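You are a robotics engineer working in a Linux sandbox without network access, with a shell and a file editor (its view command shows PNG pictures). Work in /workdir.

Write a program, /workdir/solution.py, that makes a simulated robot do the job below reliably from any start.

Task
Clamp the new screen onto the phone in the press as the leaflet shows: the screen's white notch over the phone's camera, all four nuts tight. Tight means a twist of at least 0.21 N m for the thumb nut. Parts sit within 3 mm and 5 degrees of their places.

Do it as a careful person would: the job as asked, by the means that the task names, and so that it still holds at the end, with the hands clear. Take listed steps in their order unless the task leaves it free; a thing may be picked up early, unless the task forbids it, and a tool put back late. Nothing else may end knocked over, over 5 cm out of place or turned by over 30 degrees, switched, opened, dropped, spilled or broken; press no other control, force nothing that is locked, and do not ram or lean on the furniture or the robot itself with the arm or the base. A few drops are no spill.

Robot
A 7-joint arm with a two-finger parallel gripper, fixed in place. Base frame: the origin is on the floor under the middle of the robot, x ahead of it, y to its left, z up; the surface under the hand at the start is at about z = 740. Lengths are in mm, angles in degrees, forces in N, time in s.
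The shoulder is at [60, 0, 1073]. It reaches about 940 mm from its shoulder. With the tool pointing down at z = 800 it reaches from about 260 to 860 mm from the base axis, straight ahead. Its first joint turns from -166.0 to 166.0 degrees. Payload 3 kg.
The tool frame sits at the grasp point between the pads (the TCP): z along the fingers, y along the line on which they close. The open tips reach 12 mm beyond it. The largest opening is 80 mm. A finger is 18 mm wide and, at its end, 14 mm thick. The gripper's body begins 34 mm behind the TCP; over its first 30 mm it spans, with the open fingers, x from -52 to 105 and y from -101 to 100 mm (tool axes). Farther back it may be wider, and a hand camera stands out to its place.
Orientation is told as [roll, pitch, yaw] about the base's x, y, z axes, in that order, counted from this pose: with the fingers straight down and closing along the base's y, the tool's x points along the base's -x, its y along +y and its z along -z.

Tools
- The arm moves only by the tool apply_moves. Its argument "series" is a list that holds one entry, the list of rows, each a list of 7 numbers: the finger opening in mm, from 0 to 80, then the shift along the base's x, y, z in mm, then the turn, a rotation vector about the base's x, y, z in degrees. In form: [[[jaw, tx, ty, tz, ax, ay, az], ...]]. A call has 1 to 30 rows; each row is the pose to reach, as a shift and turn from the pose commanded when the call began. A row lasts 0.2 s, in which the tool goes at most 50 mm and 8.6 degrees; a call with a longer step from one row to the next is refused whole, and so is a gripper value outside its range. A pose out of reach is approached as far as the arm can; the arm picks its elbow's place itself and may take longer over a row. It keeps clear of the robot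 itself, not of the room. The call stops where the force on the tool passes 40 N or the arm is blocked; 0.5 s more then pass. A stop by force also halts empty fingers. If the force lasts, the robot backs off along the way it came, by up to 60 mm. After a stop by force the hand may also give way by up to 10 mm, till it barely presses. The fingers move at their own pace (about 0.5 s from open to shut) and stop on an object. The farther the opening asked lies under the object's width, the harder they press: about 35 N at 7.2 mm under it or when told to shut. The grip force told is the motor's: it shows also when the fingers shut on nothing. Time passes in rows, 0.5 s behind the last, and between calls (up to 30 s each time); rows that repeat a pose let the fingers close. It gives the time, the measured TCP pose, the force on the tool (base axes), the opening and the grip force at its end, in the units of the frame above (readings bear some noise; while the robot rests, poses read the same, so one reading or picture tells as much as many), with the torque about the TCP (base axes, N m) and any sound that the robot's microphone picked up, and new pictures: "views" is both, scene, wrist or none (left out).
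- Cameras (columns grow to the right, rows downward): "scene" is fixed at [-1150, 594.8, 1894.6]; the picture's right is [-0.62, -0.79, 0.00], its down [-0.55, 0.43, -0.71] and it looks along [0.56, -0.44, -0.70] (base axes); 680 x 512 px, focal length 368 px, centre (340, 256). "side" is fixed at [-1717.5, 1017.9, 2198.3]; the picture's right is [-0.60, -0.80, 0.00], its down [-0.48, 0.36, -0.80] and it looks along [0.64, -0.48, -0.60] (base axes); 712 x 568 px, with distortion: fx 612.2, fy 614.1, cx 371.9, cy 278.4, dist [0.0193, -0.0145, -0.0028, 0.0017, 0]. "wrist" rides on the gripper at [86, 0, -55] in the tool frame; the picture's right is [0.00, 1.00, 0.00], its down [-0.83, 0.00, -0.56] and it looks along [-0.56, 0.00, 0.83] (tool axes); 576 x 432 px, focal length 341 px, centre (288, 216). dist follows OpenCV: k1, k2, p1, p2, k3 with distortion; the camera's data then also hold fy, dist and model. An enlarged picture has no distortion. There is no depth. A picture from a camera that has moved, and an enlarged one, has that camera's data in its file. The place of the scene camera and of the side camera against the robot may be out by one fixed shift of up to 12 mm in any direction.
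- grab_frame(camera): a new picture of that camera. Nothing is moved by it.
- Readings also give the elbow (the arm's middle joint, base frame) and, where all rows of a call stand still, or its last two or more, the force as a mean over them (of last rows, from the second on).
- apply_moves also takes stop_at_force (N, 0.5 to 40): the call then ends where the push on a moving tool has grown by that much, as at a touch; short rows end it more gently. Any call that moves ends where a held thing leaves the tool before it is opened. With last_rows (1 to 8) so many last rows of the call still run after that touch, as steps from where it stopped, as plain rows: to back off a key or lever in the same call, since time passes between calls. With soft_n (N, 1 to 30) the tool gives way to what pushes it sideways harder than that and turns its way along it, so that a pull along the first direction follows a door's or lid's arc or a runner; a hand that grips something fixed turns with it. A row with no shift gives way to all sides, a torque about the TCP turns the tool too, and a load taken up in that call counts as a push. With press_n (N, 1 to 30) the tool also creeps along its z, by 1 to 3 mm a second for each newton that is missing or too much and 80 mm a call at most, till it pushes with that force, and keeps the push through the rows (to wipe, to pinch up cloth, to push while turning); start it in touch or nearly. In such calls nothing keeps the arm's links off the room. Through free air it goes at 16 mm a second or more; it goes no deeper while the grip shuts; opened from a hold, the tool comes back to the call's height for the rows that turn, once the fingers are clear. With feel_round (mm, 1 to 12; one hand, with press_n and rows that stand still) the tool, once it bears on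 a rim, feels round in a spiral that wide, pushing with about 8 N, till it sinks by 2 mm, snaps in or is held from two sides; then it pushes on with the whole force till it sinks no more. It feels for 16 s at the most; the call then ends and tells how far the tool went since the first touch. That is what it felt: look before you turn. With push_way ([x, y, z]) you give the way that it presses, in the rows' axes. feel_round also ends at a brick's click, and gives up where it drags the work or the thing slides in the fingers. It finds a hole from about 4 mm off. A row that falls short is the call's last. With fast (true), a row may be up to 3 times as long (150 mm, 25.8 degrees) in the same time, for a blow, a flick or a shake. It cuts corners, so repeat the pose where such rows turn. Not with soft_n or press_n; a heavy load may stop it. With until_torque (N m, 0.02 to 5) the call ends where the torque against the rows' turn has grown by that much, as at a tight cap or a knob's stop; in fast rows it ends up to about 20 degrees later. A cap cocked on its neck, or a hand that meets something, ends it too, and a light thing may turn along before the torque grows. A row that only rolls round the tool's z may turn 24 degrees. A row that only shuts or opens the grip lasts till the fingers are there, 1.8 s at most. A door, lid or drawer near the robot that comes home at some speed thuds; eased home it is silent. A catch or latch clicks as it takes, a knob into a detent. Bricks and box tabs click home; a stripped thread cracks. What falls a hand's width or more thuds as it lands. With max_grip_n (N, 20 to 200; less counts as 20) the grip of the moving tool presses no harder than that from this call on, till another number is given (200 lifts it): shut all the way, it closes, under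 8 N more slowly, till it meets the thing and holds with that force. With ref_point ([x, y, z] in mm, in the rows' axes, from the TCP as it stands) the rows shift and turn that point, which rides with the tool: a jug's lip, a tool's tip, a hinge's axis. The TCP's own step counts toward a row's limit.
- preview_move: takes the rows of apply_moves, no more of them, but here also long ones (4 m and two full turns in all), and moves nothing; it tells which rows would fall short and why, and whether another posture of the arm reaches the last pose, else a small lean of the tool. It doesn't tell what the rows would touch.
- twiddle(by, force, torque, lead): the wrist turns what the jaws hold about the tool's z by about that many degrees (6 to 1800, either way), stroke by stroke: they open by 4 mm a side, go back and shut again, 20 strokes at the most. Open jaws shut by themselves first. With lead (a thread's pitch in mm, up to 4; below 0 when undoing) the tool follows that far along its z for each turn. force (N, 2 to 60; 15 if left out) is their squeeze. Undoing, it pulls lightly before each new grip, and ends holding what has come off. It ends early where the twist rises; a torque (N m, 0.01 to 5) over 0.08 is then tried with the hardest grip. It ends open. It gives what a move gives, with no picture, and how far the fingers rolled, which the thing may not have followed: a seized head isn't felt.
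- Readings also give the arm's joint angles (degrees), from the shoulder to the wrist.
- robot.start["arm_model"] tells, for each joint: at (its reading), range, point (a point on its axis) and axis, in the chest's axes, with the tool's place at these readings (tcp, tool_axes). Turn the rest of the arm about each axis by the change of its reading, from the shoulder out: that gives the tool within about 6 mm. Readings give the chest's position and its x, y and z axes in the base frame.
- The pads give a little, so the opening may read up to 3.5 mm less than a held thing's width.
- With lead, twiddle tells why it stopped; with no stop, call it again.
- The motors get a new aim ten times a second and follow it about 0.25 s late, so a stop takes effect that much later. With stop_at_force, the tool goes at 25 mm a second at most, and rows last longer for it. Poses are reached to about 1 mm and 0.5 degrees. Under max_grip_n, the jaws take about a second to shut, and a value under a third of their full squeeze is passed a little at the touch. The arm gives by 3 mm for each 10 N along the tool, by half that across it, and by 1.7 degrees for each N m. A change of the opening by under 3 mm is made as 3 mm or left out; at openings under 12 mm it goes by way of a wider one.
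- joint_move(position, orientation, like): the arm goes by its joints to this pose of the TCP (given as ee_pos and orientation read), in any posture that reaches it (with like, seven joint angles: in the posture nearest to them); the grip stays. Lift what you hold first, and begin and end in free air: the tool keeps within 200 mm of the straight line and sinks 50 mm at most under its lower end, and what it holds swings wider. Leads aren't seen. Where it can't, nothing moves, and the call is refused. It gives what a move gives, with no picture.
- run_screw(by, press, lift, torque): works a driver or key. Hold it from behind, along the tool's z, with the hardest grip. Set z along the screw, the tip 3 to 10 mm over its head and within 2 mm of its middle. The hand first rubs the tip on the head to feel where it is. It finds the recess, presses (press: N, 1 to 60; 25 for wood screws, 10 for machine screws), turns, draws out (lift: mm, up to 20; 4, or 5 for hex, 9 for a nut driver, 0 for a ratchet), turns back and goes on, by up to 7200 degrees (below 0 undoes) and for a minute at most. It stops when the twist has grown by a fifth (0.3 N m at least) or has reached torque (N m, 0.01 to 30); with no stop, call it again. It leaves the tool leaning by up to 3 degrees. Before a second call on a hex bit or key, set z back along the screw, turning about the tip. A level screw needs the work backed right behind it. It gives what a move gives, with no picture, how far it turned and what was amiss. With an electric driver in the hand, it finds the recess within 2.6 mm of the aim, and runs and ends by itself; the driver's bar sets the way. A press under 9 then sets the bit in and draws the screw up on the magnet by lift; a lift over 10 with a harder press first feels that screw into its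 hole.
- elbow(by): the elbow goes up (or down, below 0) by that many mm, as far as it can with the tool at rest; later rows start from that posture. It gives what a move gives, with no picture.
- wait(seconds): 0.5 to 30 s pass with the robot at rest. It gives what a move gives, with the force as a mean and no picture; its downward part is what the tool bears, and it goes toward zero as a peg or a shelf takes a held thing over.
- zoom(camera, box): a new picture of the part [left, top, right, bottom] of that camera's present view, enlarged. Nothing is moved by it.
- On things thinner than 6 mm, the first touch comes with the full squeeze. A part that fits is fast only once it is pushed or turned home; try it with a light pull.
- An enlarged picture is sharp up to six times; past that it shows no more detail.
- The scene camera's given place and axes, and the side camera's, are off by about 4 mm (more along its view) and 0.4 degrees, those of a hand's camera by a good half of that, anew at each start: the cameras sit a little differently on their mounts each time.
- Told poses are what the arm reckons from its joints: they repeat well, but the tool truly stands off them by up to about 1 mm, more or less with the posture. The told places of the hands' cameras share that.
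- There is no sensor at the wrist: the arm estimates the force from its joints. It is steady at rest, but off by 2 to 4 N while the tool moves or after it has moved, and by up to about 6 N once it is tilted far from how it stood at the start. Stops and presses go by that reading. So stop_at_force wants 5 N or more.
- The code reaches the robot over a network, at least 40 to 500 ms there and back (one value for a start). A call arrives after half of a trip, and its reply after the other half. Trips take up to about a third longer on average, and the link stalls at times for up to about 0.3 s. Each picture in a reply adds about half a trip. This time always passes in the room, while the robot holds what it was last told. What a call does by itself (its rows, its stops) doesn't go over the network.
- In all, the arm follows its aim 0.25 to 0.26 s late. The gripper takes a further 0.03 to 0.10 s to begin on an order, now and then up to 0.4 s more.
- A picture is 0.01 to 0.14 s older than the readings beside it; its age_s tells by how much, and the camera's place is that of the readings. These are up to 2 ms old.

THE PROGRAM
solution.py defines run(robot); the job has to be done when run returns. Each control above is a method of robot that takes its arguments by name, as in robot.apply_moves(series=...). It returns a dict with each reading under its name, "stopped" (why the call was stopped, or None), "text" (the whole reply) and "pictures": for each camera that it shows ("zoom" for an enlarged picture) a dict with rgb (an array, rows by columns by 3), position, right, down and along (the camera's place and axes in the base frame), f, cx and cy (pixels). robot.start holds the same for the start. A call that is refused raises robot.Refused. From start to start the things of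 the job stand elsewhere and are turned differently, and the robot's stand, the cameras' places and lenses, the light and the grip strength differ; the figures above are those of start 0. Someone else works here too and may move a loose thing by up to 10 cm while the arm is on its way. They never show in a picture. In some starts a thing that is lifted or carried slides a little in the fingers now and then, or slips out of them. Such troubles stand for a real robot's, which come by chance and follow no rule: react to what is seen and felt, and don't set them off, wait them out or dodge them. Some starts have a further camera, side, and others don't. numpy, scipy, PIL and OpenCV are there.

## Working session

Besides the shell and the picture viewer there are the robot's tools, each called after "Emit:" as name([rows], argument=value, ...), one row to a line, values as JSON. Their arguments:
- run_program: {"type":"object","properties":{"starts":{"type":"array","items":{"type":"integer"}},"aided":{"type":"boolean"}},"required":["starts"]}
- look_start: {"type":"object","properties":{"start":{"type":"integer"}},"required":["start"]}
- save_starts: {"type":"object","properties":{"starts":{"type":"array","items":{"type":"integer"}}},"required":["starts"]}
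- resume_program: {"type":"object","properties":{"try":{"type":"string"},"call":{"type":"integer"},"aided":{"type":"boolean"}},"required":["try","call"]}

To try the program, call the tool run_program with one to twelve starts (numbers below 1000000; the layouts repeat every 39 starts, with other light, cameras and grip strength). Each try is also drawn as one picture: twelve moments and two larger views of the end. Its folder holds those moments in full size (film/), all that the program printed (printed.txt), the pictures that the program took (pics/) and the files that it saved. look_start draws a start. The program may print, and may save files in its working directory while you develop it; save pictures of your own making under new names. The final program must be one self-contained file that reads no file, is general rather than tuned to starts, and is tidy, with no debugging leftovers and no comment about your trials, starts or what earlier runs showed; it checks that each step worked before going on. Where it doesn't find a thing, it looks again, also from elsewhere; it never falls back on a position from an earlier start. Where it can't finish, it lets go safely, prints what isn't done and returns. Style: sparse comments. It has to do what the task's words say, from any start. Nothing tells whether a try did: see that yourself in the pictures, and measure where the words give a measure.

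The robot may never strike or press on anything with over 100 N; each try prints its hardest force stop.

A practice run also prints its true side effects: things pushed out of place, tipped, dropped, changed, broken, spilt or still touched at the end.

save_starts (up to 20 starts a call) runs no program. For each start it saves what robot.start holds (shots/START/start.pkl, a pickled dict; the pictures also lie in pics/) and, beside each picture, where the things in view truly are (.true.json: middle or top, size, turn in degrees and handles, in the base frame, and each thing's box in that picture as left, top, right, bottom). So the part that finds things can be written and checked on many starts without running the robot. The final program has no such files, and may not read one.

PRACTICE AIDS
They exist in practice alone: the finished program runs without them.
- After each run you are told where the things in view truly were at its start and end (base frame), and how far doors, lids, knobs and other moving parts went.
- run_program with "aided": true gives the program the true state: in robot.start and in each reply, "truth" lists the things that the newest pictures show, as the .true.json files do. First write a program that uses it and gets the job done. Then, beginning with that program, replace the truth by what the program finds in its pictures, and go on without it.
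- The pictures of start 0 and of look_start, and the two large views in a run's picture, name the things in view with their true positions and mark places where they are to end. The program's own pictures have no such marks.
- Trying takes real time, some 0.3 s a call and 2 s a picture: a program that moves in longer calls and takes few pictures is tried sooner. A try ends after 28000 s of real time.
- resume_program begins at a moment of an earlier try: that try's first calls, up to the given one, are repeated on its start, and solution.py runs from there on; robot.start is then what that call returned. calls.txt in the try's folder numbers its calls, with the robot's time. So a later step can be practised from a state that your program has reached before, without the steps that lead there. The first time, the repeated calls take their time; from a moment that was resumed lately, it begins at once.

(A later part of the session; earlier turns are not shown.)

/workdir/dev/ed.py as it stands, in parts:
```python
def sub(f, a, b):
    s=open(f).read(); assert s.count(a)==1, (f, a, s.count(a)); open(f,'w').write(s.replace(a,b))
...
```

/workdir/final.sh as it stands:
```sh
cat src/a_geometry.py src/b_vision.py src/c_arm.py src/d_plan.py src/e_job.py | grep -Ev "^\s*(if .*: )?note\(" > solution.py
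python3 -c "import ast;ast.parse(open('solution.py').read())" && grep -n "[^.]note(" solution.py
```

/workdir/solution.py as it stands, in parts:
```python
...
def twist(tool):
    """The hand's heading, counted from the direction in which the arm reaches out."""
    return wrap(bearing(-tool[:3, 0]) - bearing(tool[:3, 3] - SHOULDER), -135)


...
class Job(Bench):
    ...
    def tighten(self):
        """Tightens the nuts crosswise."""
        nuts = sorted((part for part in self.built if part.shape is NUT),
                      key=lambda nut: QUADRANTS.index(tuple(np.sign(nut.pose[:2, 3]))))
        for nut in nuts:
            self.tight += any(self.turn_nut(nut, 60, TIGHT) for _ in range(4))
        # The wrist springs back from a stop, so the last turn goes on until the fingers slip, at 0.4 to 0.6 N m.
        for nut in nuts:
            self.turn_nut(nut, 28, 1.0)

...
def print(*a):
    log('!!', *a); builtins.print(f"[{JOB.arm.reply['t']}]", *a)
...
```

```bash
cd /workdir && cat src/b_vision.py
```

```text
# Pictures

FIXED = 1e-3  # as a spread: this coordinate is known


class View:
    """A picture, with the hand as it stood then; mount is the correction to the camera's told pose."""

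    def __init__(self, picture, tool, jaw, mount=np.eye(4)):
        axes = np.array([picture["right"], picture["down"], picture["along"]]).T
        self.told = pose(picture["position"], Rotation.from_matrix(axes).as_matrix())
        self.rgb, self.focus = picture["rgb"], picture["f"]
        self.centre = np.array([picture["cx"], picture["cy"]]) - 0.5
        self.size = np.array(self.rgb.shape[1::-1])
        self.tool, self.mount = tool, mount
        self.fingers = [block(*box) for box in hand_blocks(jaw)[5:]]
        self.finger_faces = [faces_of(finger) for finger in self.fingers]
        self.tones = {}

    @property
    def camera(self):
        return self.told @ self.mount

    def project(self, points):
        local = apply(inverse(self.camera), points)
        depth = np.maximum(local[..., 2], 1e-3)
        return local[..., :2] / depth[..., None] * self.focus + self.centre, depth

    def holds(self, pixels, margin):
        return ((pixels > margin) & (pixels < self.size - 1 - margin)).all(-1)

    def tone(self, blur):
        """The picture on a log scale, so that edges count alike in light and shade."""
        level = max(0, round(2 * np.log2(blur / 0.7)))
        if level not in self.tones:
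            tone = 150 * np.log(self.rgb.astype(np.float32) + 40)
            self.tones[level] = cv2.GaussianBlur(tone, (0, 0), 0.7 * 2 ** (level / 2))
        return self.tones[level]

    def clear_of(self, solids, margin):
        """A mask of the pixels that lie more than the margin away from the solids."""
        mask = np.ones(self.rgb.shape[:2], np.uint8)
        for solid in solids:
            pixels = self.project(solid)[0].clip(-9999, 9999)
            cv2.fillConvexPoly(mask, cv2.convexHull(pixels.astype(np.int32)), 0)
        return cv2.erode(mask, np.ones((2 * margin + 1,) * 2, np.uint8), borderValue=0)

    @cached_property
    def free_of_fingers(self):
        return self.clear_of([apply(self.tool, finger) for finger in self.fingers], 10)

    def shows(self, thing):
        pixels = self.project(thing.corners)[0]
        return self.holds(pixels, 0).all() and sample(self.free_of_fingers, pixels[None]).all()

    def sees(self, thing, others=()):
        """Tells which of a thing's edge samples are in the picture and hidden by nothing."""
        points, eye = apply(thing.pose, thing.shape.edges[:, :3]), self.camera[:3, 3]
        seen = self.holds(self.project(points)[0], 4)
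        covers = [(thing.pose, thing.shape.faces, -0.45), (self.tool, self.finger_faces, 1.5)]
        covers += [(other.pose, other.shape.faces, 0.5) for other in others if other is not thing]
        for frame, solids, margin in covers:
            back = inverse(frame)
            start, end = apply(back, points), apply(back, eye)
            for faces in solids:
                seen &= ~pierces(start, end, faces, margin)
        return seen


def pierces(start, end, faces, margin):
    """Tells which lines from the start points to the end point pass through a convex solid."""
    here = start @ faces[:, :3].T + faces[:, 3] - margin
    slope = (end - start) @ faces[:, :3].T + 1e-9
    share = -here / slope
    return np.where(slope < 0, share, 0).max(1).clip(0) < np.where(slope > 0, share, 1).min(1)


def sample(image, pixels):
    pixels = pixels.astype(np.float32)
    return cv2.remap(image, pixels[..., 0], pixels[..., 1], cv2.INTER_LINEAR, borderMode=cv2.BORDER_REPLICATE)


class Trace:
    """How strongly the picture changes across each visible edge sample, within reach of it."""

    def __init__(self, view, thing, others, reach):
        edges = thing.shape.edges[view.sees(thing, others)]
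        self.view, self.points = view, apply(thing.pose, edges[:, :3])
        if len(edges) == 0:
            return
        pixels, depth = view.project(self.points)
        along = view.project(self.points + 0.01 * edges[:, 3:] @ thing.pose[:3, :3].T)[0] - pixels
        along /= np.linalg.norm(along, axis=1)[:, None] + 1e-12
        across = along[:, ::-1] * (1, -1)
        self.pixel = np.median(depth) / view.focus
        stride = max(0.5, reach / self.pixel / 14)
        self.step, self.half = stride * self.pixel, 14
        scan = pixels[:, None] + across[:, None] * (np.arange(-15, 16) * stride)[:, None]
        side = along[:, None] * 2.5 * stride
        left, middle, right = (sample(view.tone(stride), scan + k * side) for k in (-1, 0, 1))
        mean = (left + middle + right) / 3
        change = np.linalg.norm(mean[:, 2:] - mean[:, :-2], axis=2)
        self.change = np.maximum(change - 0.3 * np.linalg.norm(right - left, axis=2)[:, 1:-1], 0)
        self.change *= view.holds(scan[:, 1:-1], 1)
        self.strength = self.change ** 2 / (self.change ** 2 + (2.5 + 2 * np.percentile(change, 30)) ** 2)
        # How far a sample moves across its edge, as the picture shows it, when it is shifted by 1 mm.
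        inward = -(across * (pixels - view.centre)).sum(1) / view.focus
        self.gain = np.c_[across, inward] @ view.camera[:3, :3].T * (np.median(depth) / depth)[:, None]

    def slopes(self, axes, pivot):
        return np.c_[self.gain @ axes, np.radians(np.cross(self.points - pivot, self.gain)) @ axes]

    def score(self, offsets, blur):
        ridge = ndimage.gaussian_filter1d(self.strength, blur, axis=1, mode="constant")
        ridge -= ndimage.gaussian_filter1d(self.strength, 2 * blur + 3, axis=1, mode="nearest") / 2
        index = np.rint(offsets / self.step + self.half).astype(int).clip(0, 2 * self.half)
        return ridge[np.arange(len(ridge)), index].sum(-1)

    def nearest(self, width):
        """The offset of the likeliest edge at each sample, and how far it can be trusted."""
        a, b, c = self.change[:, :-2], self.change[:, 1:-1], self.change[:, 2:]
        offsets = np.arange(1 - self.half, self.half) + (a - c) / np.minimum(2 * (a - 2 * b + c), -1e-6)
        offsets *= self.step
        strength = self.strength[:, 1:-1] * ((b > a) & (b >= c))
        best = np.arange(len(b)), np.argmax(strength * b ** 0.3 / (1 + (offsets / width) ** 2), 1)
        return offsets[best], strength[best] * (strength[best] > 0.4)


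def traces(views, thing, others, reach):
    found = (Trace(view, thing, others, reach) for view in views)
    return [trace for trace in found if len(trace.points) >= 10]


def fit(thing, views, spread, others=(), axes=np.eye(3)):
    """Moves a model onto the pictures' edges; spread tells how far it may be off along the axes."""
    spread, pivot = np.array(spread, float), thing.middle
    random = np.random.default_rng(0)
    change, scale = np.zeros(6), 1.0
    reach = 2.2 * np.hypot(spread[:3].max(), np.radians(spread[3:].max()) * thing.shape.radius)
    moved = Thing(thing.shape, thing.pose, 0.0)
    others = [other for other in others if other is not thing]
    while reach * scale > 1.5:
        found = traces(views, moved, others, reach * scale)
        if not found:
            return moved
        slopes = [trace.slopes(axes, moved.middle) for trace in found]
        count = sum(map(len, slopes))
        tries = random.normal(size=(1500, 6)) * spread * scale
        for blur in (1.6, 1.1, 0.8, 0.6):
            score = sum(trace.score(tries @ slope.T, blur) for trace, slope in zip(found, slopes)) / count
            score -= 0.002 * (((change + tries) / spread) ** 2).sum(1)
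            best = tries[np.argsort(-score)[:30]]
            tries = np.repeat(best, 20, 0) + random.normal(size=(600, 6)) * spread * scale * blur / 6
            tries[0] = best[0]
        change += best[0]
        moved.pose = nudged(thing.pose, change, axes, pivot)
        scale /= 2.5
    for width in (2.0, 1.2, 1.0, 1.0):
        found = traces(views, moved, others, 1.5)
        if not found:
            return moved
        normal, pull, hits = np.diag(spread ** -2.0), -change / spread ** 2, []
        for trace in found:
            near = max(0.2, 0.7 * trace.pixel)
            offsets, trust = trace.nearest(width * near)
            slope = trace.slopes(axes, moved.middle)
            weight = trust / (1 + (offsets / (width * near)) ** 2) ** 2 / near ** 2
            normal += slope.T * weight @ slope
            pull += slope.T * weight @ offsets
            hits.append((trust > 0) & (np.abs(offsets) < 2 * near))
        change += np.linalg.solve(normal, pull)
        moved.pose = nudged(thing.pose, change, axes, pivot)
    hits = np.concatenate(hits)
    moved.match = hits.sum() / max(len(hits), min(0.25 * len(thing.shape.edges), 70))
    return moved


def recognise(guess, views, others, floor, even):
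    """Fits a part near a guess; it may also lie the other way round or, on an uneven floor, lean."""
    shape, spread = guess.shape, [3, 3, 1.5, FIXED, FIXED, 4]
    flat = pose(guess.middle, yaw=bearing(guess.pose[:3, 0])) @ pose(-shape.middle)
    if even and flat[2, 3] < floor + 4:
        flat[2, 3], spread[2] = floor, 0.15
    level = best_of(fit(way, views, spread, others) for way in Thing(shape, flat).either_way())
    leaning = [fit(way, views, (2, 2, 2, 3, 3, 3), others) for way in guess.either_way() if tilt(guess.pose) > 2]
    if not even and 0.35 < level.match < 0.92 and all(thing.match < level.match + 0.06 for thing in leaning):
        lean = np.degrees(np.arctan(MAT_HEIGHT / shape.radius))
        frames = [nudged(level.pose, np.r_[0, 0, -1, turn(z=way) @ (lean, 0, 0)], np.eye(3), level.middle)
                  for way in range(0, 360, 60)]
        leaning += [fit(Thing(shape, frame), views, (4, 4, 3, *[lean / 2.5] * 3), others) for frame in frames]
    best = best_of([level] + [thing for thing in leaning
                              if thing.match > max(level.match + 0.06, 0.65) and thing.bottom > floor - 6])
    sight = np.mean([view.camera[:3, 3] for view in views], 0) - best.middle
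    return Thing(shape, shifted(best.pose, sight / sight[2] * max(0, floor - 0.5 - best.bottom)),
                 best.match * (best.match > 0.55 and genuine(best, views)))


def genuine(thing, views):
    """Tells whether a part has its kind's colour; the screen has to be told from the phone by its plain face."""
    if thing.shape is SCREEN:
        frames = [thing.pose @ pose((0, 0, SCREEN.height - PHONE.height), yaw=yaw) for yaw in (0, 180)]
        return all(fit(Thing(PHONE, frame), views, (2, 2, 2, 1, 1, 1)).match < 0.75 for frame in frames)
    if thing.shape.colour is None:
        return True
    points = apply(thing.pose, np.vstack([(solid + solid.mean(0)) / 2 for solid in thing.shape.solids]))
    return any(thing.shape.colour(*sample(view.rgb, view.project(points)[0][None])[0].T.astype(float)).mean() > 0.4
               for view in views)


def best_of(things):
    return max(things, key=lambda thing: thing.merit, default=None)


def calibrate(base, views):
    """Corrects the camera's mount, which the views share, and the base's pose together."""
    spread = np.array([9, 9, 9, 0.02, 0.02, 9, 2, 2, 2, 0.25, 0.25, 0.25])
    start, pivot, change = base.pose, base.middle, np.zeros(12)
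    sights = []
    for view in views:
        seen = fit(base, [view], (3, 3, 2, 0.3, 0.3, 1))
        if seen.match > 0.5:
            trace = Trace(view, seen, (), 1.5)
            offsets, trust = trace.nearest(0.3)
            sights.append((view, trace, apply(inverse(seen.pose), trace.points), view.camera,
                           offsets, trust / (1 + (offsets / 0.2) ** 2) ** 2))
    if len(sights) < 4:
        return False
    for _ in range(5):
        normal, pull = np.diag(spread ** -2.0), -change / spread ** 2
        for view, trace, points, camera, offsets, trust in sights:
            now = apply(camera @ inverse(view.camera) @ base.pose, points)
            miss = offsets + (trace.gain * (trace.points - now)).sum(1)
            slope = np.c_[trace.slopes(np.eye(3), base.middle), -trace.slopes(camera[:3, :3], camera[:3, 3])]
            normal += slope.T * trust @ slope
            pull += slope.T * trust @ miss
        change += np.linalg.solve(normal, pull)
        base.pose = nudged(start, change[:6], np.eye(3), pivot)
        views[0].mount[:] = pose(change[6:9], turn(*change[9:]))
    return True


def plan_view(views, area, half, z, cell):
    """Edge directions (as doubled angles) and colours on a level patch round the area's pose."""
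    xs, ys = (np.arange(-h, h, cell) for h in half)
    points = apply(area, np.stack(np.broadcast_arrays(xs, ys[:, None], 0.0), -1))
    points[..., 2] = z
    edges, colours, total = 0, 0, 1e-3
    for view in views:
        pixels, depth = view.project(points)
        usable = sample(view.free_of_fingers, pixels) * view.holds(pixels, 2) * (depth > 30)
        if not usable.any():
            continue
        usable = cv2.erode(usable.astype(np.uint8), np.ones((3, 3), np.uint8))
        weight = usable * (np.abs(view.camera[2, 3] - z) / np.linalg.norm(points - view.camera[:3, 3], axis=2)) ** 6
        tone = sample(view.tone(0.5 * cell * view.focus / np.median(depth[usable > 0]) + 0.1), pixels)
        slope = cv2.Sobel(tone, -1, 1, 0) + 1j * cv2.Sobel(tone, -1, 0, 1)
        square = (slope ** 2).sum(2)
        edges = edges + weight * square / (np.abs(square) + 40.0 ** 2)
        colours = colours + weight[..., None] * sample(view.rgb, pixels)
        total = total + weight
    return points, edges / total + np.zeros(points.shape[:2]), colours / np.atleast_3d(total) + np.zeros(points.shape)


def candidates(shape, views, area, half, floor, count):
    """The likeliest poses of a thing that stands on the floor's height, by the outline of its top."""
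    cell = float(np.clip(shape.radius / 30, 1.0, 5.0))
    points, edges, colours = plan_view(views, area, np.add(half, shape.radius), floor + shape.outline_z, cell)
    outline = shape.edges[np.abs(shape.edges[:, 2] - shape.outline_z) < 0.6]
    spectrum = fft.fft2(edges.astype(np.complex64))
    best, yaws = np.full(edges.shape, -1.0), np.zeros(edges.shape)
    for yaw in np.arange(0, shape.period or 1, np.degrees(1.5 * cell / shape.radius)):
        spin = np.exp(1j * np.radians(yaw))
        places = (outline[:, 0] + 1j * outline[:, 1]) * spin / cell
        stencil = np.zeros(edges.shape, np.complex64)
        np.add.at(stencil, (np.rint(places.imag).astype(int), np.rint(places.real).astype(int)),
                  -((outline[:, 3] + 1j * outline[:, 4]) * spin) ** 2 / len(outline))
        score = fft.ifft2(spectrum * fft.fft2(stencil).conj()).real
        yaws[score > best] = yaw
        best = np.maximum(best, score)
    if shape.colour:
        coloured = shape.colour(*colours.transpose(2, 0, 1)).astype(np.float32)
        best *= cv2.blur(coloured, (int(20 / cell),) * 2) > 0.3
    border = int(shape.radius / cell)
    best[:border] = best[-border:] = best[:, :border] = best[:, -border:] = 0
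    peaks = np.argwhere((best == ndimage.maximum_filter(best, int(min(shape.radius, 20) / cell) | 1)) & (best > 0.15))
    peaks = sorted(map(tuple, peaks), key=lambda peak: -best[peak])[:count]
    return [Thing(shape, pose((*points[peak][:2], floor), area[:3, :3], yaws[peak]), best[peak]) for peak in peaks]


class Clues:
    """The edges and the colour in a picture that no known thing accounts for."""

    def __init__(self, view, shape, others):
        self.view, tone = view, view.tone(1.0)
        slope = np.sqrt(((cv2.Sobel(tone, -1, 1, 0) + 1j * cv2.Sobel(tone, -1, 0, 1)) ** 2).sum(2))
        edges = cv2.Canny(slope.real.astype(np.int16), slope.imag.astype(np.int16), 30, 60, L2gradient=True)
        edges *= view.free_of_fingers
        for other in others:
            for edge in moved_edges(other.pose, other.shape.edges[view.sees(other, others)]):
                ends = view.project(edge[:3] + np.outer((-2, 2), edge[3:]))[0].round().astype(int)
                cv2.line(edges, *ends.tolist(), 0, 3)
        way = np.angle(slope * 1j)
        self.distances = np.array([
            cv2.distanceTransform(((edges == 0) | (np.abs(np.sin(way - k * np.pi / 8)) > 0.33)).astype(np.uint8),
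                                  cv2.DIST_L2, 3) for k in range(8)])
        self.colour = np.zeros(edges.shape, np.float32)
        if shape.colour:
            alike = [apply(other.pose, solid) for other in others if other.shape is shape for solid in shape.solids]
            coloured = shape.colour(*view.rgb.transpose(2, 0, 1).astype(float)) * view.clear_of(alike, 2)
            self.colour = cv2.GaussianBlur(coloured.astype(np.float32), (0, 0), 3)


def tumbled(shape, views, place, floor, others):
    """Rough poses of a part that may lie in any attitude near the place, by a random search."""
    random, clues = np.random.default_rng(0), [Clues(view, shape, others) for view in views]
    sparse = np.unique((shape.edges[:, :3] * 6 / shape.radius).round(), axis=0, return_index=True)[1]
    edges = shape.edges[random.permutation(sparse)[:60]]
    ways = np.array([way / np.linalg.norm(way) for way in block(*[range(-2, 3)] * 3) if np.abs(way).max() == 2])
    shown = np.array([~np.any([pierces(edges[:, :3], 300 * way, faces, -0.45) for faces in shape.faces], 0)
                      for way in ways])
    points = (edges[:, :3] - shape.middle).T.astype(np.float32)
    directions = edges[:, 3:].T.astype(np.float32)

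    def rate(middles, spins, slack):
        total = 0
        for clue in clues:
            view, back = clue.view, inverse(clue.view.camera)
            axes, at = (back[:3, :3] @ spins).astype(np.float32), apply(back, middles).astype(np.float32)
            (x, y, z), (dx, dy, dz) = ((axes @ points + at[..., None]).swapaxes(0, 1),
                                       (axes @ directions).swapaxes(0, 1))
            column, row = ((v / z * view.focus + centre).clip(0, size - 1).round().astype(int)
                           for v, centre, size in zip((x, y), view.centre.tolist(), view.size.tolist()))
            way = (np.arctan2(dy * z - y * dz, dx * z - x * dz) * (8 / np.pi)).round().astype(int) % 8
            seen = shown[(-(at[:, None] @ axes)[:, 0] @ ways.T).argmax(1)]
            near = 1 / (1 + (clue.distances[way, row, column] * z / (view.focus * slack)) ** 2)
            total = total + (near * seen).sum(1) / (seen.sum(1) + 3) + clue.colour[row, column].mean(1)
        return total * (np.abs(spins[:, 2, 2]) > 0.35 if shape in SLABS else 1)

    def drawn(count):
        leans = random.normal(size=(count, 3)) * (1, 1, 0) * random.choice((3, 15, 40, 100), (count, 1))
        spins = (Rotation.from_rotvec(leans, degrees=True)
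                 * Rotation.from_rotvec(np.outer(random.uniform(0, 7, count), (0, 0, 1)))).as_matrix()
        heights = random.uniform(-25, 50, count).clip(0) - (spins[:, 2] @ points).min(1)
        return np.c_[place[:2] + random.normal(size=(count, 2)) * 45, floor + heights], spins

    coarse, batches = 2 + shape.radius / 15, []
    for _ in range(60):
        middles, spins = drawn(5000)
        best = np.argsort(-rate(middles, spins, coarse))[:50]
        batches.append((middles[best], spins[best]))
    middles, spins = map(np.concatenate, zip(*batches))
    for slack, keep in zip(np.geomspace(coarse, 1.2, 4), (1500, 800, 500, 500)):
        score = rate(middles, spins, slack)
        for _ in range(40):
            steps = random.normal(size=(len(score), 6)) * slack * random.uniform(0.1, 1, (len(score), 1))
            moved = middles + steps[:, :3]
            turned = Rotation.from_rotvec(steps[:, 3:] * 1.5 / shape.radius).as_matrix() @ spins
            trial = rate(moved, turned, slack)
            better = trial > score
            middles[better], spins[better], score[better] = moved[better], turned[better], trial[better]
        best = np.argsort(-score)[:keep]
        middles, spins = middles[best], spins[best]
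    found = []
    for middle, spin in zip(middles, spins):
        if shape is PAD and spin[2, 2] < 0:
            spin = spin @ turn(x=180)
        thing = Thing(shape, pose(middle, spin) @ pose(-shape.middle))
        if len(found) < 15 and not any(thing.resembles(other) for other in found):
            found.append(thing)
    return found
```

```bash
cd /workdir && cat src/d_plan.py; cat dev/hooks.py dev/h3.py dev/drop.py
```

```text
# Planning

Grasp = namedtuple("Grasp", "tool width cost")
Plan = namedtuple("Plan", "cost grasp opening")

# For each part: where the fingertips go, the hand's heading there, and the width between them.
PINCHES = {
    GUIDE: [((0, 6.5, 5), 90, 26), ((6.5, 0, 5), 0, 26)],
    PHONE: [((x, 0, 1.8), 0, 56) for x in (0, -7, 7, -25, 25)],
    SCREEN: [((x, 0, -1.8), 0, 56) for x in (0, -7, 7, -25, 25)],
    PAD: [((x, 0, 2), 0, 56) for x in (0, -7, 7, -25, 25)],
    BRIDGE: [((x, 0, 23.8), 0, 22) for x in (0, -14, 14)],
    NUT: [((0, 0, 2.5), heading, 28) for heading in range(0, 180, 20)],
}
# For a part that lies anyhow: a point between the pads, the turn that lays y across it, and the width.
GRIPS = {
    GUIDE: [((0, 6.5, 10), turn(z=90), 26), ((6.5, 0, 10), turn(), 26), ((6.5, 6.5, 10), turn(x=90), 20),
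            ((0, 0, 10), turn(z=45), 36.5)],
    BRIDGE: [((x, 0, 27), turn(), 22) for x in range(-42, 43, 21)] + [((x, 0, 16), turn(x=90), 32) for x in (-42, 42)],
    NUT: [((0, 0, z), turn(z=heading), 28) for z in (7, 10) for heading in range(0, 180, 15)],
    **{shape: [((x, 0, shape.height / 2), turn(), 56) for x in range(-48, 49, 8)] for shape in SLABS},
}
# The ways in which a part stands, with the regrasps that it then takes to set it upright.
STANCES = {
    GUIDE: [(turn(), 0), (turn(x=-90), 1), (turn(y=90), 1), (turn(x=90), 1.2), (turn(y=-90), 1.2)],
    BRIDGE: [(turn(), 0), (turn(y=90), 1), (turn(y=-90), 1), (turn(x=90), 2), (turn(x=-90), 2)],
    NUT: [(turn(), 0)] + [(turn(x=90) @ turn(z=heading), 1) for heading in range(0, 360, 15)],
    PHONE: [(turn(), 0)], SCREEN: [(turn(), 0)], PAD: [(turn(), 0), (turn(x=180), 0)],
}
# Nothing is known of the room beyond the mat's ends, so the hand keeps within these.
FENCES = np.array(list(product((-605, 605), range(-400, 500, 20), range(0, 650, 20))), float)
REGRASP_COST = 9.0


def pinch(tips, heading, pitch):
    return hand(np.add(tips, (0, 0, 9 * np.sin(np.radians(abs(pitch))))), heading, pitch) @ pose((0, 0, -12))


def grasps(shape):
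    """Ways to hold an upright part, with the tool's pose in the part's frame."""
    for (tips, heading, width), flip, pitch, spare in product(PINCHES[shape], (0, 180), range(-32, 33, 8), (0, 2.4)):
        cost = abs(pitch) / 10 + spare * 0.8 + (0 if shape is GUIDE else abs(tips[0]) / 7)
        yield Grasp(pinch(np.add(tips, (0, 0, spare)), heading + flip, pitch), width, cost)


def odd_grasps(thing):
    """Ways to hold a part that has fallen over or leans on something."""
    itself = Space(None, [Thing(thing.shape, pose())])
    for (point, axes, width), flip, pitch, depth in product(GRIPS[thing.shape], (0, 180), range(0, 360, 9), (9, 5, 2)):
        tool = pose(point, axes) @ hand((0, 0, 0), flip, pitch) @ pose((0, 0, depth - 12))
        world = thing.pose @ tool
        if (tilt(world) > 110 and abs(world[2, 1]) < 0.65 and strain(world) < np.inf
                and itself.gaps(tool, hand_blocks(80)[:5]).min() > 3):
            yield Grasp(tool, width, 1 + (180 - tilt(world)) / 20 + (9 - depth) / 3 + abs(point[0]) / 30)


def pushes(thing, way, floor):
    """Poses of the shut fingers behind a part for pushing it that way, from low to high."""
    if thing.shape in SLABS and abs(way @ thing.pose[:3, 2]) > 0.3 * np.sin(np.radians(tilt(thing.pose))) + 0.05:
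        return []
    skin, side, found = thing.skin - thing.middle, np.cross((0, 0, 1), way), []
    heights = np.arange(max(floor + 2, thing.bottom), thing.middle[2] + 4, 3) - thing.middle[2]
    for z, offset in product(heights, (0, -12, 12)):
        ahead = skin[(np.abs(skin @ side - offset) < 14) & (skin[:, 2] > z + 2)] @ way
        if len(ahead) > 20:
            tips = thing.middle + (ahead.min() - 14) * way + offset * side + (0, 0, z)
            found += [pinch(tips, bearing(way) + flip, 0) for flip in (0, 180)]
    return found


def draws(thing):
    """Poses of the shut fingers on top of a part."""
    top, skin = apply(thing.pose, np.mean([solid.mean(0) for solid in thing.shape.solids], 0)), thing.skin
    top[2] = skin[np.linalg.norm((skin - top)[:, :2], axis=1) < 10, 2].max()
    inward = bearing(SHOULDER - top)
    return [pinch(top, inward + flip, pitch) for flip, pitch in product((0, 90, 180), range(-40, 41, 8))]


def lowest(tool, boxes):
    return tool[2, 3] + (boxes * tool[2, :3, None]).min(2).sum(1).min()


def landing(frame, tool):
    """The tool's pose for letting go of a part at the frame, with the fingertips above its foot."""
    return raised(frame @ tool, max(0.3, 0.9 - lowest(tool, hand_blocks(0)[5:])))


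def stances(shape, tool, width):
    """Ways to lay down a part that is held so: the cost, its pose when let go, and its pose at rest."""
    boxes = hand_blocks(width + 8)
    level = [(axes, regrasps) for axes, regrasps in STANCES[shape] if abs(axes[2] @ tool[:3, 1]) < 0.3]
    for (axes, regrasps), lean in product(level, range(-24, 25, 6)):
        leaning, resting = (Thing(shape, pose(axes=spin) @ pose(-shape.middle))
                            for spin in (turn(*(lean * axes @ tool[:3, 1])) @ axes, axes))
        start = raised(leaning.pose, -leaning.bottom)
        drop = max(0.3, 0.9 - lowest(start @ tool, boxes[5:]), 7 - lowest(start @ tool, boxes[:5]))
        if drop < 12 and tilt(start @ tool) > 100:
            yield (2 * REGRASP_COST * regrasps + lean ** 2 / 40 + drop / 2, raised(start, drop),
                   raised(resting.pose, -resting.bottom))


class Space:
    """What the hand has to keep clear of."""

    def __init__(self, mat, things, failures=()):
        self.mat, self.failures = mat, failures
        self.clouds = [thing.skin for thing in things] + ([apply(mat.pose, FENCES)] if mat else [])
        self.bounds = np.array([(cloud.min(0), cloud.max(0)) for cloud in self.clouds])

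    def gaps(self, frame, boxes):
        """The distance from boxes in the frame to each thing, up to 30 mm."""
        low, high, back = boxes[:, :, 0], boxes[:, :, 1], inverse(frame)
        first, last = low.min(0) - 30, high.max(0) + 30
        extent = apply(frame, block(*zip(first, last)))
        found = np.full(len(self.clouds), 30.0)
        for k in np.flatnonzero(((self.bounds[:, 0] < extent.max(0)) & (self.bounds[:, 1] > extent.min(0))).all(1)):
            points = apply(back, self.clouds[k])
            points = points[((points > first) & (points < last)).all(1), None]
            found[k] = np.sqrt((np.maximum(low - points, points - high).clip(0) ** 2).sum(2).min(initial=900))
        return found

    def headroom(self, tool, boxes):
        """How far the fingertips are above the mat, or above the bench beside it."""
        tips = apply(tool, np.vstack([block(*box) for box in boxes[5::3]]))
        return (tips[:, 2] + MAT_HEIGHT * off_mat(self.mat, tips, 6)).min() - self.mat.pose[2, 3]

    def doubt(self, tool):
        """A cost for poses like those at which something has gone wrong before."""
        distances = [apart(tool, failure) for failure in self.failures]
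        return sum(10 * (distance < 60 and angle < 14) + 2 * (distance < 15) for distance, angle in distances)

    def cost(self, tool, jaw):
        """Grows as the hand comes near to things or to the limits of the arm."""
        boxes, cost = hand_blocks(jaw), max(strain(tool), strain(raised(tool, 50)))
        if cost == np.inf or lowest(tool, boxes[:5]) < self.mat.pose[2, 3] + 6 or self.headroom(tool, boxes) < 0:
            return np.inf
        fingers, body = self.gaps(tool, boxes[5:]), self.gaps(tool, boxes[:5])
        if fingers.min() < 0.4 or body.min() < 3:
            return np.inf
        return cost + self.doubt(tool) + ((6 - fingers).clip(0) ** 2).sum() / 8 + ((12 - body).clip(0) ** 2).sum() / 20

    def taking(self, tool, width):
        """The cost of closing round a part, and the best opening for it."""
        if self.cost(tool, width + 1) == np.inf:
            return np.inf, 0
        openings = {min(width + spare, 80) for spare in (14, 8, 4)}
        return min((self.cost(tool, jaw) + 12 / (jaw - width), jaw) for jaw in openings)

    def best_grasp(self, thing, options):
        """Of the grasps, each with a cost so far, the cheapest that can be had."""
        best = Plan(np.inf, None, 0)
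        for grasp, cost in sorted(options, key=lambda option: option[1]):
            if cost >= best.cost:
                break
            extra, opening = self.taking(thing.pose @ grasp.tool, grasp.width)
            if cost + extra < best.cost:
                best = Plan(cost + extra, grasp, opening)
        return best

    def seating(self, shape, tool, width, seats):
        """The cost of the best seat for a part that is held so, and that seat's number."""
        if shape is NUT and (tilt(tool) < 177 or np.hypot(*tool[:2, 3]) > 1.5 or tool[2, 3] > 20):
            return np.inf, 0
        if tilt(tool) < 130:
            return np.inf, 0
        return min((self.cost(landing(seat, tool), width + 6), k) for k, seat in enumerate(seats))

    def room_for(self, thing):
        """The distance from a part's core to the nearest thing: 2 mm where they touch."""
        box = np.c_[thing.shape.corners.min(0) + 2, np.maximum(thing.shape.corners.max(0) - 2, 10)]
        return self.gaps(thing.pose, box[None]).min()


import pickle, time, builtins
np.set_printoptions(precision=2, suppress=True, legacy='1.25')
JOB = None
LOG = open('log.txt', 'w', buffering=1)
def log(*a): builtins.print(*a, file=LOG)
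def print(*a):
    log('!!', *a); builtins.print(f"[{JOB.arm.reply['t']}]", *a)
def note(tag, a=None, b=None, c=None):
    arm = JOB.arm; t = arm.reply['t']
    if tag == 'parts':
        log(f"{t} parts:", ' '.join(f"{x.shape.name.split()[-1]}{x.middle.round().astype(int).tolist()}{x.match:.2f}" + (f"/{tilt(x.pose):.0f}" if tilt(x.pose) > 3 else '') for x in a))
    elif tag == 'plan':
        g = b.grasp
        log(f"{t} PLAN {a.shape.name} cost {b.cost:.1f}", *(() if g is None else ('tips', apply(g.tool, (0, 0, 12)), 'pitch', round(180 - tilt(g.tool)), 'tilt', round(180 - tilt(a.pose @ g.tool)), 'open', b[2], 'twist', round(twist(a.pose @ g.tool)), 'wd', round(wrist_distance(a.pose @ g.tool)))))
    elif tag == 'zoom':
        global TRUTH, ZOOMS
        TRUTH = a.get('truth') or []; ZOOMS += 1
        if ZOOMS == 1: log(list(a))
    elif tag == 'text':
        log(f"{t}", a)
    elif b is None:
        log(f"{t}   {tag}: off", arm.tool[:3, 3] - a[:3, 3], rotvec(arm.tool[:3, :3] @ a[:3, :3].T), 'F', arm.reply['force'], 'w', arm.width, arm.reply['grasp_force'], 'q7', arm.reply['joint angles'][6], (arm.reply['stopped'] or '')[:70])
    else:
        log(f"{t}   {tag}: match {a.match:.2f} at", a.middle, 'moved', a.middle - b.middle, rotvec(a.pose[:3, :3] @ b.pose[:3, :3].T), truth_of(a), f'#{ZOOMS}')
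TRUTH, ZOOMS = [], 0
def truth_of(a):
    near = [x for x in TRUTH if a.shape.name.split()[-1] == x['name'].split()[-1] and np.linalg.norm(a.middle - x['centre']) < 25]
    return 'err %s yaw %d tilt %d' % (a.middle - near[0]['centre'], near[0]['yaw'], near[0]['tilt']) if near else ''

SHAPES = {s.name: s for s in (GUIDE, PHONE, SCREEN, PAD, BRIDGE, NUT, BASE, MAT, LEAFLET, RESTS)}
def save_state(job, name):
    f = lambda x: x and (x.shape.name, x.pose, x.match)
    pickle.dump(dict(mat=f(job.mat), leaflet=f(job.leaflet), rests=f(job.rests), base=f(job.base), held=f(job.held), held_width=job.held_width,
                     loose=list(map(f, job.loose)), built=list(map(f, job.built)), mount=job.arm.mount, jaw=job.arm.jaw, lens=job.arm.lens, t=job.arm.reply['t']), open(name, 'wb'))
    log('saved', name, job.arm.reply['t'])
def load_state(robot, name):
    global JOB
    d = pickle.load(open(name, 'rb')); g = lambda x: x and Thing(SHAPES[x[0]], x[1], x[2])
    robot.start['pictures'] = {'wrist': dict(rgb=np.zeros((432, 576, 3)), f=d['lens'][1], cx=288, cy=216)}
    JOB = job = Job(robot)
    job.mat, job.base, job.held = (g(d[k]) for k in ('mat', 'base', 'held')); job.leaflet, job.rests = map(g, d['fixtures'] if 'fixtures' in d else (d['leaflet'], d['rests']))
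    job.loose, job.built, job.held_width = list(map(g, d['loose'])), list(map(g, d['built'])), d['held_width']
    job.arm.mount[:] = d['mount']; job.arm.jaw = d['jaw']
    return job
_init, _install = Bench.__init__, Job.install
def init(self, robot):
    global JOB
    JOB = self; _init(self, robot)
def install(self, shape, seats):
    save_state(self, f'state{len(self.built)}.pkl'); return _install(self, shape, seats)
Job.__init__, Job.install = init, install

_note = Arm.note
def anote(self, reply, aim=None):
    s = reply.get('stopped') or ''
    if s and 'twist' not in s: log(f"{reply['t']}     stop: {s[:110]}", reply['ee_pos'], reply['force'])
    for l in reply.get('text', '').split('\n'):
        if l.startswith('sound') or 'heard' in l: log(f"{reply['t']}     {l[:150]}")
    _note(self, reply, aim)
Arm.note = anote

def can_follow(self, path):
    samples = path[::-1][::len(path) // 30 + 1][::-1]
    text = self.robot.preview_move(series=self.rows(samples))["text"]
    ok = "would fall short: row" not in text
    if not ok: log(f"{self.reply['t']}     preview ({len(samples)} rows, q {self.reply['joint angles']}, twist {twist(path[0]):.0f}->{twist(path[-1]):.0f}):", text[:420].replace('\n', ' | '))
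    return ok
Arm.can_follow = can_follow


_run = run
def run(robot):
    try:
        _run(robot)
    finally:
        save_state(JOB, 'end.pkl')

# dev: drops every part once on its way to the press
import random as _random
DROPPED, CARRY = set(), [False]
DROP_KINDS = (GUIDE, PHONE, SCREEN, PAD, BRIDGE, NUT)
_follow, _travel, _insert, _install2 = Arm.follow, Bench.travel, Job.insert, Job.install
def insert(self, seat):
    CARRY[0] = len(self.built) not in DROPPED and self.held.shape in DROP_KINDS
    return _insert(self, seat)
def follow(self, path, **options):
    if not (CARRY[0] and JOB.held): return _follow(self, path, **options)
    CARRY[0] = False; DROPPED.add(len(JOB.built))
    rng = _random.Random(int(self.reply['t'] * 10))
    near = [k for k, p in enumerate(path) if apart(p, path[-1])[0] < 90]
    k = rng.choice(near) if rng.random() < 0.5 else rng.randrange(len(path))
    k = max(0, k - 1); first = max(0, k - 15)
    if first: _follow(self, path[:first])
    rows = [[0 if i < k else min(80, JOB.held_width + 12), *change_to(p, self.aim).tolist()] for i, p in list(enumerate(path + path[-1:] * 3))[first:k + 3]]
    self.robot.apply_moves(series=[rows])
    reply = self.robot.apply_moves(series=[[[rows[-1][0], 0, 0, 0, 0, 0, 0]]])
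    reply['stopped'] = 'DEV: the held thing left the tool'; self.note(reply)
    log('DROP', JOB.held.shape.name, 'over', apply(inverse(JOB.base.pose), apply(self.tool, JOB.held.middle)))
    return False
def install2(self, shape, seats):
    n, t = len(self.built), self.arm.reply['t']
    try:
        _install2(self, shape, seats); log(f"RESULT {shape.name} ok {self.arm.reply['t'] - t:.0f}")
    except Stuck as e:
        save_state(self, f'stuck{n}.pkl'); print(f"RESULT {shape.name} STUCK: {e}")
        if self.held or shape is not NUT and shape is not BRIDGE: raise
        self.built.append(Thing(shape, [s for s in seats if not any(p.shape is shape and apart(p.pose, s)[0] < 20 for p in self.built)][0]))
def add_nut(self):
    self.install(NUT, [pose((*STUD * way, STUD_TOP - 3), yaw=yaw) for yaw in range(0, 360, 40) for way in QUADRANTS]); return True
Arm.follow, Job.insert, Job.install, Job.add_nut, Job.tighten = follow, insert, install2, add_nut, lambda *a: True
def print(*a):
    log('!!', *a)
    if 'slipped' not in a[0]: builtins.print(f"[{JOB.arm.reply['t']}]", *a)
```

```bash
cd /workdir && ls runs | tail -15; ls runs/035_start9; cat runs/035_start9/printed.txt; grep -o "stops so far: [0-9]*, the hardest at [0-9]* N" runs/03[45]_start*/log.txt | sort | uniq | tail -12
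python3 - <<'E'
exec(open('dev/ed.py').read())
E
cat dev/ed.py
```

```text
034_start20
034_start21
034_start25
035_start13
035_start15
035_start16
035_start19
035_start23
035_start24
035_start26
035_start27
035_start28
035_start5
035_start7
035_start9
calls.txt
end.pkl
film
film.png
log.txt
pics
printed.txt
solution.py
state0.pkl
state1.pkl
state10.pkl
state11.pkl
state12.pkl
state2.pkl
state3.pkl
state4.pkl
state5.pkl
state6.pkl
state7.pkl
state8.pkl
state9.pkl
[328.0] Trying again: the screen was not seen where it had been.
[512.2] Trying again: the fingers did not get hold of the thumb nut.
[1480.8] The screen is clamped and all four nuts are tight.
runs/034_start17/log.txt:stops so far: 1, the hardest at 40 N
runs/034_start25/log.txt:stops so far: 1, the hardest at 40 N
runs/035_start16/log.txt:stops so far: 1, the hardest at 40 N
runs/035_start26/log.txt:stops so far: 1, the hardest at 40 N
runs/035_start9/log.txt:stops so far: 1, the hardest at 40 N
def sub(f, a, b):
    s=open(f).read(); assert s.count(a)==1, (f, a, s.count(a)); open(f,'w').write(s.replace(a,b))
def between(f, a, b, new):
    s=open(f).read(); i=s.index(a); j=s.index(b,i); open(f,'w').write(s[:i]+new+s[j:])
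A,B,C,D,E=(f'src/{n}.py' for n in ('a_geometry','b_vision','c_arm','d_plan','e_job'))
```

```bash
cd /workdir && grep -n -B7 -A8 "did not get hold" runs/035_start9/log.txt | cut -c1-220; echo -----; grep -n -B9 -A14 "did not go in" runs/035_start5/log.txt | cut -c1-220; grep -n -B2 -A2 "t 250\|250\.6" runs/035_start9/calls.txt | cut -c1-300
```

```text
112-492.8   check: match 0.90 at [344.86 591.1  775.09] moved [ 0.58 -0.24  0.12] [-0.03 -0.12  0.01] err [-1.14  0.1   1.09] yaw 15 tilt 0 #68
113-saved state9.pkl 492.8
114-496.9 parts: nut[632, 312, 754]0.98 nut[562, 223, 754]0.94 nut[367, 261, 754]0.82 nut[416, 397, 754]0.80
115-496.9 PLAN thumb nut cost 1.0 tips [0.  0.  2.5] pitch 0 tilt 0 open 42 twist 12 wd 457
116-502.4   hover: match 0.99 at [416.39 397.53 754.24] moved [0.81 0.12 0.06] [-0.  0. -0.] err [-0.61  0.53  1.24] yaw -27 tilt 0 #70
117-507.9   down: off [ 0.21 -0.13 -0.04] [-0.11  0.41 -0.2 ] F [-0.4, 1.1, -0.7] w 41.6 0.0 q7 -14.2 
118-509.2   gripped: off [ 0.31 -0.23  0.06] [-0.26  0.15 -0.2 ] F [0.3, 0.8, 0.5] w 0.0 27.9 q7 -13.8 
119:!! Trying again: the fingers did not get hold of the thumb nut.
120-525.9 parts: nut[317, 407, 753]0.84 nut[317, 406, 753]0.83/4 nut[318, 407, 754]0.78/3
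121-525.9 parts: nut[632, 312, 754]0.98 nut[562, 223, 754]0.94 nut[367, 261, 754]0.97 nut[318, 407, 754]0.88
122-525.9 PLAN thumb nut cost 0.9 tips [0.  0.  2.5] pitch 0 tilt 0 open 42 twist 27 wd 407
123-538.4   hover: match 1.00 at [317.76 407.25 754.23] moved [0.1  0.75 0.23] [-0. -0. -0.] err [-1.24  0.25  1.23] yaw -41 tilt 0 #74
124-544.0   down: off [ 0.04  0.05 -0.73] [ 0.09 -0.11 -0.01] F [0.2, 1.5, -0.8] w 41.6 0.0 q7 -29.1 
125-545.3   gripped: off [ 0.04  0.15 -0.53] [ 0.19 -0.12 -0.01] F [0.2, 1.5, -0.4] w 26.6 39.1 q7 -29.1 
126-553.0   held: match 0.91 at [281.71 618.09 822.44] moved [-0.86 -0.34  0.31] [-0.35 -0.6   0.  ] err [-1.29  0.09  1.44] yaw -29 tilt 0 #75
127-553.0   base: match 0.85 at [318.97 584.53 774.14] moved [-0.21 -0.05  0.17] [-0.   -0.   -0.07] err [-1.03 -0.47  1.14] yaw 15 tilt 0 #76
-----
28-116.2 PLAN corner guide cost 2.0 tips [6.5 0.  5. ] pitch 0 tilt 0 open 40 twist 11 wd 498
29-121.1   hover: match 0.96 at [253.68 534.79 757.49] moved [ 0.17 -0.15  0.26] [ 0.  -0.  -0.5] err [0.68 0.79 1.49] yaw 81 tilt 0 #22
30-126.3   down: off [0.26 0.49 0.21] [-0.18  0.13  0.09] F [0.5, 1.1, 1.4] w 39.6 0.1 q7 -1.0 
31-127.5   gripped: off [0.26 0.49 0.11] [-0.18  0.13  0.09] F [0.5, 1.0, 1.5] w 25.3 43.0 q7 -1.0 
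32-135.0   held: match 0.95 at [390.69 469.71 825.8 ] moved [2.16 1.78 0.53] [-0.26 -0.18  0.07] err [1.69 0.71 1.8 ] yaw -144 tilt 0 #23
33-135.0   base: match 0.87 at [421.35 526.72 774.19] moved [ 0.76  0.08 -0.1 ] [-0.   -0.   -0.27] err [1.35 0.72 1.19] yaw -144 tilt 0 #24
34-141.8   seated: off [0.24 0.47 4.24] [ 0.44 -0.28  0.22] F [0.2, 1.1, 8.6] w 25.1 42.8 q7 -133.3 
35-147.2     stop: stopped in row 6: it sank and bears again, or is held from two sides; the commanded pose is now the measured o [381.4, 462.1, 780.2] [1.3, 0.7, 2.1]
36-147.2   felt: off [ 0.14 -0.03  4.14] [ 0.84 -0.49 -0.07] F [1.3, 0.7, 2.1] w 25.1 43.3 q7 -132.7 stopped in row 6: it sank and bears again, or is held from two sides; 
37:!! Trying again: the corner guide did not go in.
38-150.2   park: match 1.00 at [340.58 415.7  757.22] moved [0. 0. 0.] [0. 0. 0.]  #24
39-156.5   held: match 0.95 at [342.32 417.88 779.28] moved [ 1.67  2.25 -3.42] [ 1.58 -0.56  0.58] err [ 0.32 -0.12  2.28] yaw 76 tilt 2 #25
40-159.6     stop: stopped in row 10: the force on the tool changed by as much as was asked; the commanded pose now lies on the r [342.8, 425.2, 768.4] [0.6, 0.5, 1.4]
41-166.2 parts: nut[567, 153, 755]1.00 bridge[578, 281, 763]0.99 nut[662, 320, 755]0.98 nut[714, 264, 755]0.97 nut[711, 373, 755]0.97 phone[263, 781, 752]0.96 screen[238, 655, 757]0.93 pad[593, 431, 752]0.89 guide[196, 5
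42-166.2 PLAN corner guide cost 1.8 tips [0.  6.5 5. ] pitch 0 tilt 0 open 40 twist -72 wd 427
43-172.7   hover: match 0.95 at [342.01 418.46 757.45] moved [ 0.06 -0.15  0.22] [-0.   -0.    0.11] err [1.01 0.46 1.45] yaw 75 tilt 0 #27
44-177.8   down: off [ 0.08 -0.01 -0.05] [-0.03 -0.1  -0.2 ] F [-0.5, -1.0, 0.4] w 40.0 0.0 q7 75.2 
45-179.0   gripped: off [ 0.08 -0.01  0.05] [-0.03 -0.1  -0.2 ] F [-1.0, -1.0, 0.2] w 25.5 43.3 q7 75.1 
46-183.5   held: match 0.89 at [356.17 513.85 825.65] moved [ 0.38 -0.22  0.19] [-0.06 -0.18 -0.34] err [ 0.17 -0.15  1.65] yaw 126 tilt 0 #28
47-183.5   base: match 0.71 at [420.49 526.31 774.54] moved [-0.86 -0.4   0.35] [ 0.   -0.    0.06] err [0.49 0.31 1.54] yaw -144 tilt 0 #29
48-190.5   seated: off [ 0.15 -0.69 -0.31] [ 0.34  0.12 -0.16] F [-0.4, -0.3, 4.1] w 25.5 43.0 q7 34.2 
49-194.7   check: match 1.00 at [354.75 513.37 769.76] moved [ 0.07 -0.32  0.22] [ 0.18 -0.16 -0.18] err [0.75 0.37 1.76] yaw 126 tilt 0 #30
50-saved state3.pkl 194.7
51-198.4 parts: nut[567, 153, 755]1.00 bridge[578, 281, 763]0.99 nut[662, 320, 755]0.98 nut[714, 264, 755]0.97 nut[711, 373, 755]0.97 phone[263, 781, 752]0.96 screen[238, 655, 757]0.93 pad[593, 431, 752]0.89 bridge[450, 
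145-145 247.0 s apply_moves
146-146 249.1 s apply_moves
147:147 250.6 s apply_moves
148-148 255.5 s apply_moves
149-149 256.8 s apply_moves
```

```bash
cd /workdir && python3 - <<'E'
exec(open('dev/ed.py').read())
sub(E, "        # The wrist springs back from a stop, so the last turn goes on until the fingers slip, at 0.4 to 0.6 N m.\n",
       "        # The wrist springs back from a stop, so the last turn has none: the light squeeze limits its twist.\n")
E
sh final.sh; awk 'length>120' solution.py; wc solution.py; grep -n "open(\|pickle\|import \|truth\|print(" solution.py; python3 -m pyflakes solution.py 2>&1 | head; cp solution.py tmp/final_036.py
```

```text
755:    def note(self, reply, aim=None):
 1677 10226 83382 solution.py
6:from collections import namedtuple
7:from functools import cached_property
8:from itertools import product
10:import cv2
11:import numpy as np
12:from scipy import fft, ndimage
13:from scipy.spatial import ConvexHull
14:from scipy.spatial.transform import Rotation
807:            print("The arm could not change its posture.")
1036:            print(f"Trying again: {mishap}.")
1675:        print(f"Stopped: {problem}.")
1677:    print(f"Not done: {job.undone()}." if job.undone() else "The screen is clamped and all four nuts are tight.")
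python3.13: No module named pyflakes
```

```bash
cd /workdir && python3 - <<'E'
import ast,re,collections
src=open('solution.py').read(); t=ast.parse(src)
for f in ast.walk(t):
    if isinstance(f,ast.FunctionDef):
        st={n.id for n in ast.walk(f) if isinstance(n,ast.Name) and isinstance(n.ctx,ast.Store)}|{a.arg for a in f.args.args}
        ld={n.id for n in ast.walk(f) if isinstance(n,ast.Name) and isinstance(n.ctx,ast.Load)}
        u=st-ld-{'_','self'}
        if u: print(f.name,u)
w=collections.Counter(re.findall(r'\w+',src))
for f in ast.walk(t):
    if isinstance(f,(ast.FunctionDef,ast.ClassDef)) and w[f.name]<2: print('unused',f.name)
for n in t.body:
    if isinstance(n,ast.Assign):
        for x in ast.walk(n):
            if isinstance(x,ast.Name) and isinstance(x.ctx,ast.Store) and w[x.id]<2: print('unused',x.id)
for a in {n.attr for n in ast.walk(t) if isinstance(n,ast.Attribute) and isinstance(n.ctx,ast.Store)}:
    if not any(isinstance(n,ast.Attribute) and isinstance(n.ctx,ast.Load) and n.attr==a for n in ast.walk(t)): print('attr',a)
E
grep -n "#" solution.py
```

```text
30:# Poses
91:# Models of the parts
258:# The other pose in which a part looks much the same.
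323:# Pictures
325:FIXED = 1e-3  # as a spread: this coordinate is known
428:        # How far a sample moves across its edge, as the picture shows it, when it is shifted by 1 mm.
695:# The arm
764:            if np.linalg.norm(this - last) > 180:  # the turn has passed a half circle
822:        # The last joint may have ended at a limit, where the hand's heading alone would mislead.
850:# Planning
855:# For each part: where the fingertips go, the hand's heading there, and the width between them.
864:# For a part that lies anyhow: a point between the pads, the turn that lays y across it, and the width.
872:# The ways in which a part stands, with the regrasps that it then takes to set it upright.
879:# Nothing is known of the room beyond the mat's ends, so the hand keeps within these.
1023:# Moving and finding things
1047:        self.built = []  # posed in the base's frame
1048:        self.held, self.held_width = None, 0.0  # posed in the tool frame
1049:        self.trail = None  # where a part went astray
1050:        self.failures = []  # tool poses that did not work out for the part in hand
1312:# The job
1314:# The height on the base at which each part meets what guides it.
1317:SNUG, TIGHT = 0.15, 0.27  # N m; the latter has a margin over the 0.21 that is asked
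1328:    tight = 0  # nuts that have borne the twist
1635:        # The wrist springs back from a stop, so the last turn has none: the light squeeze limits its twist.
```

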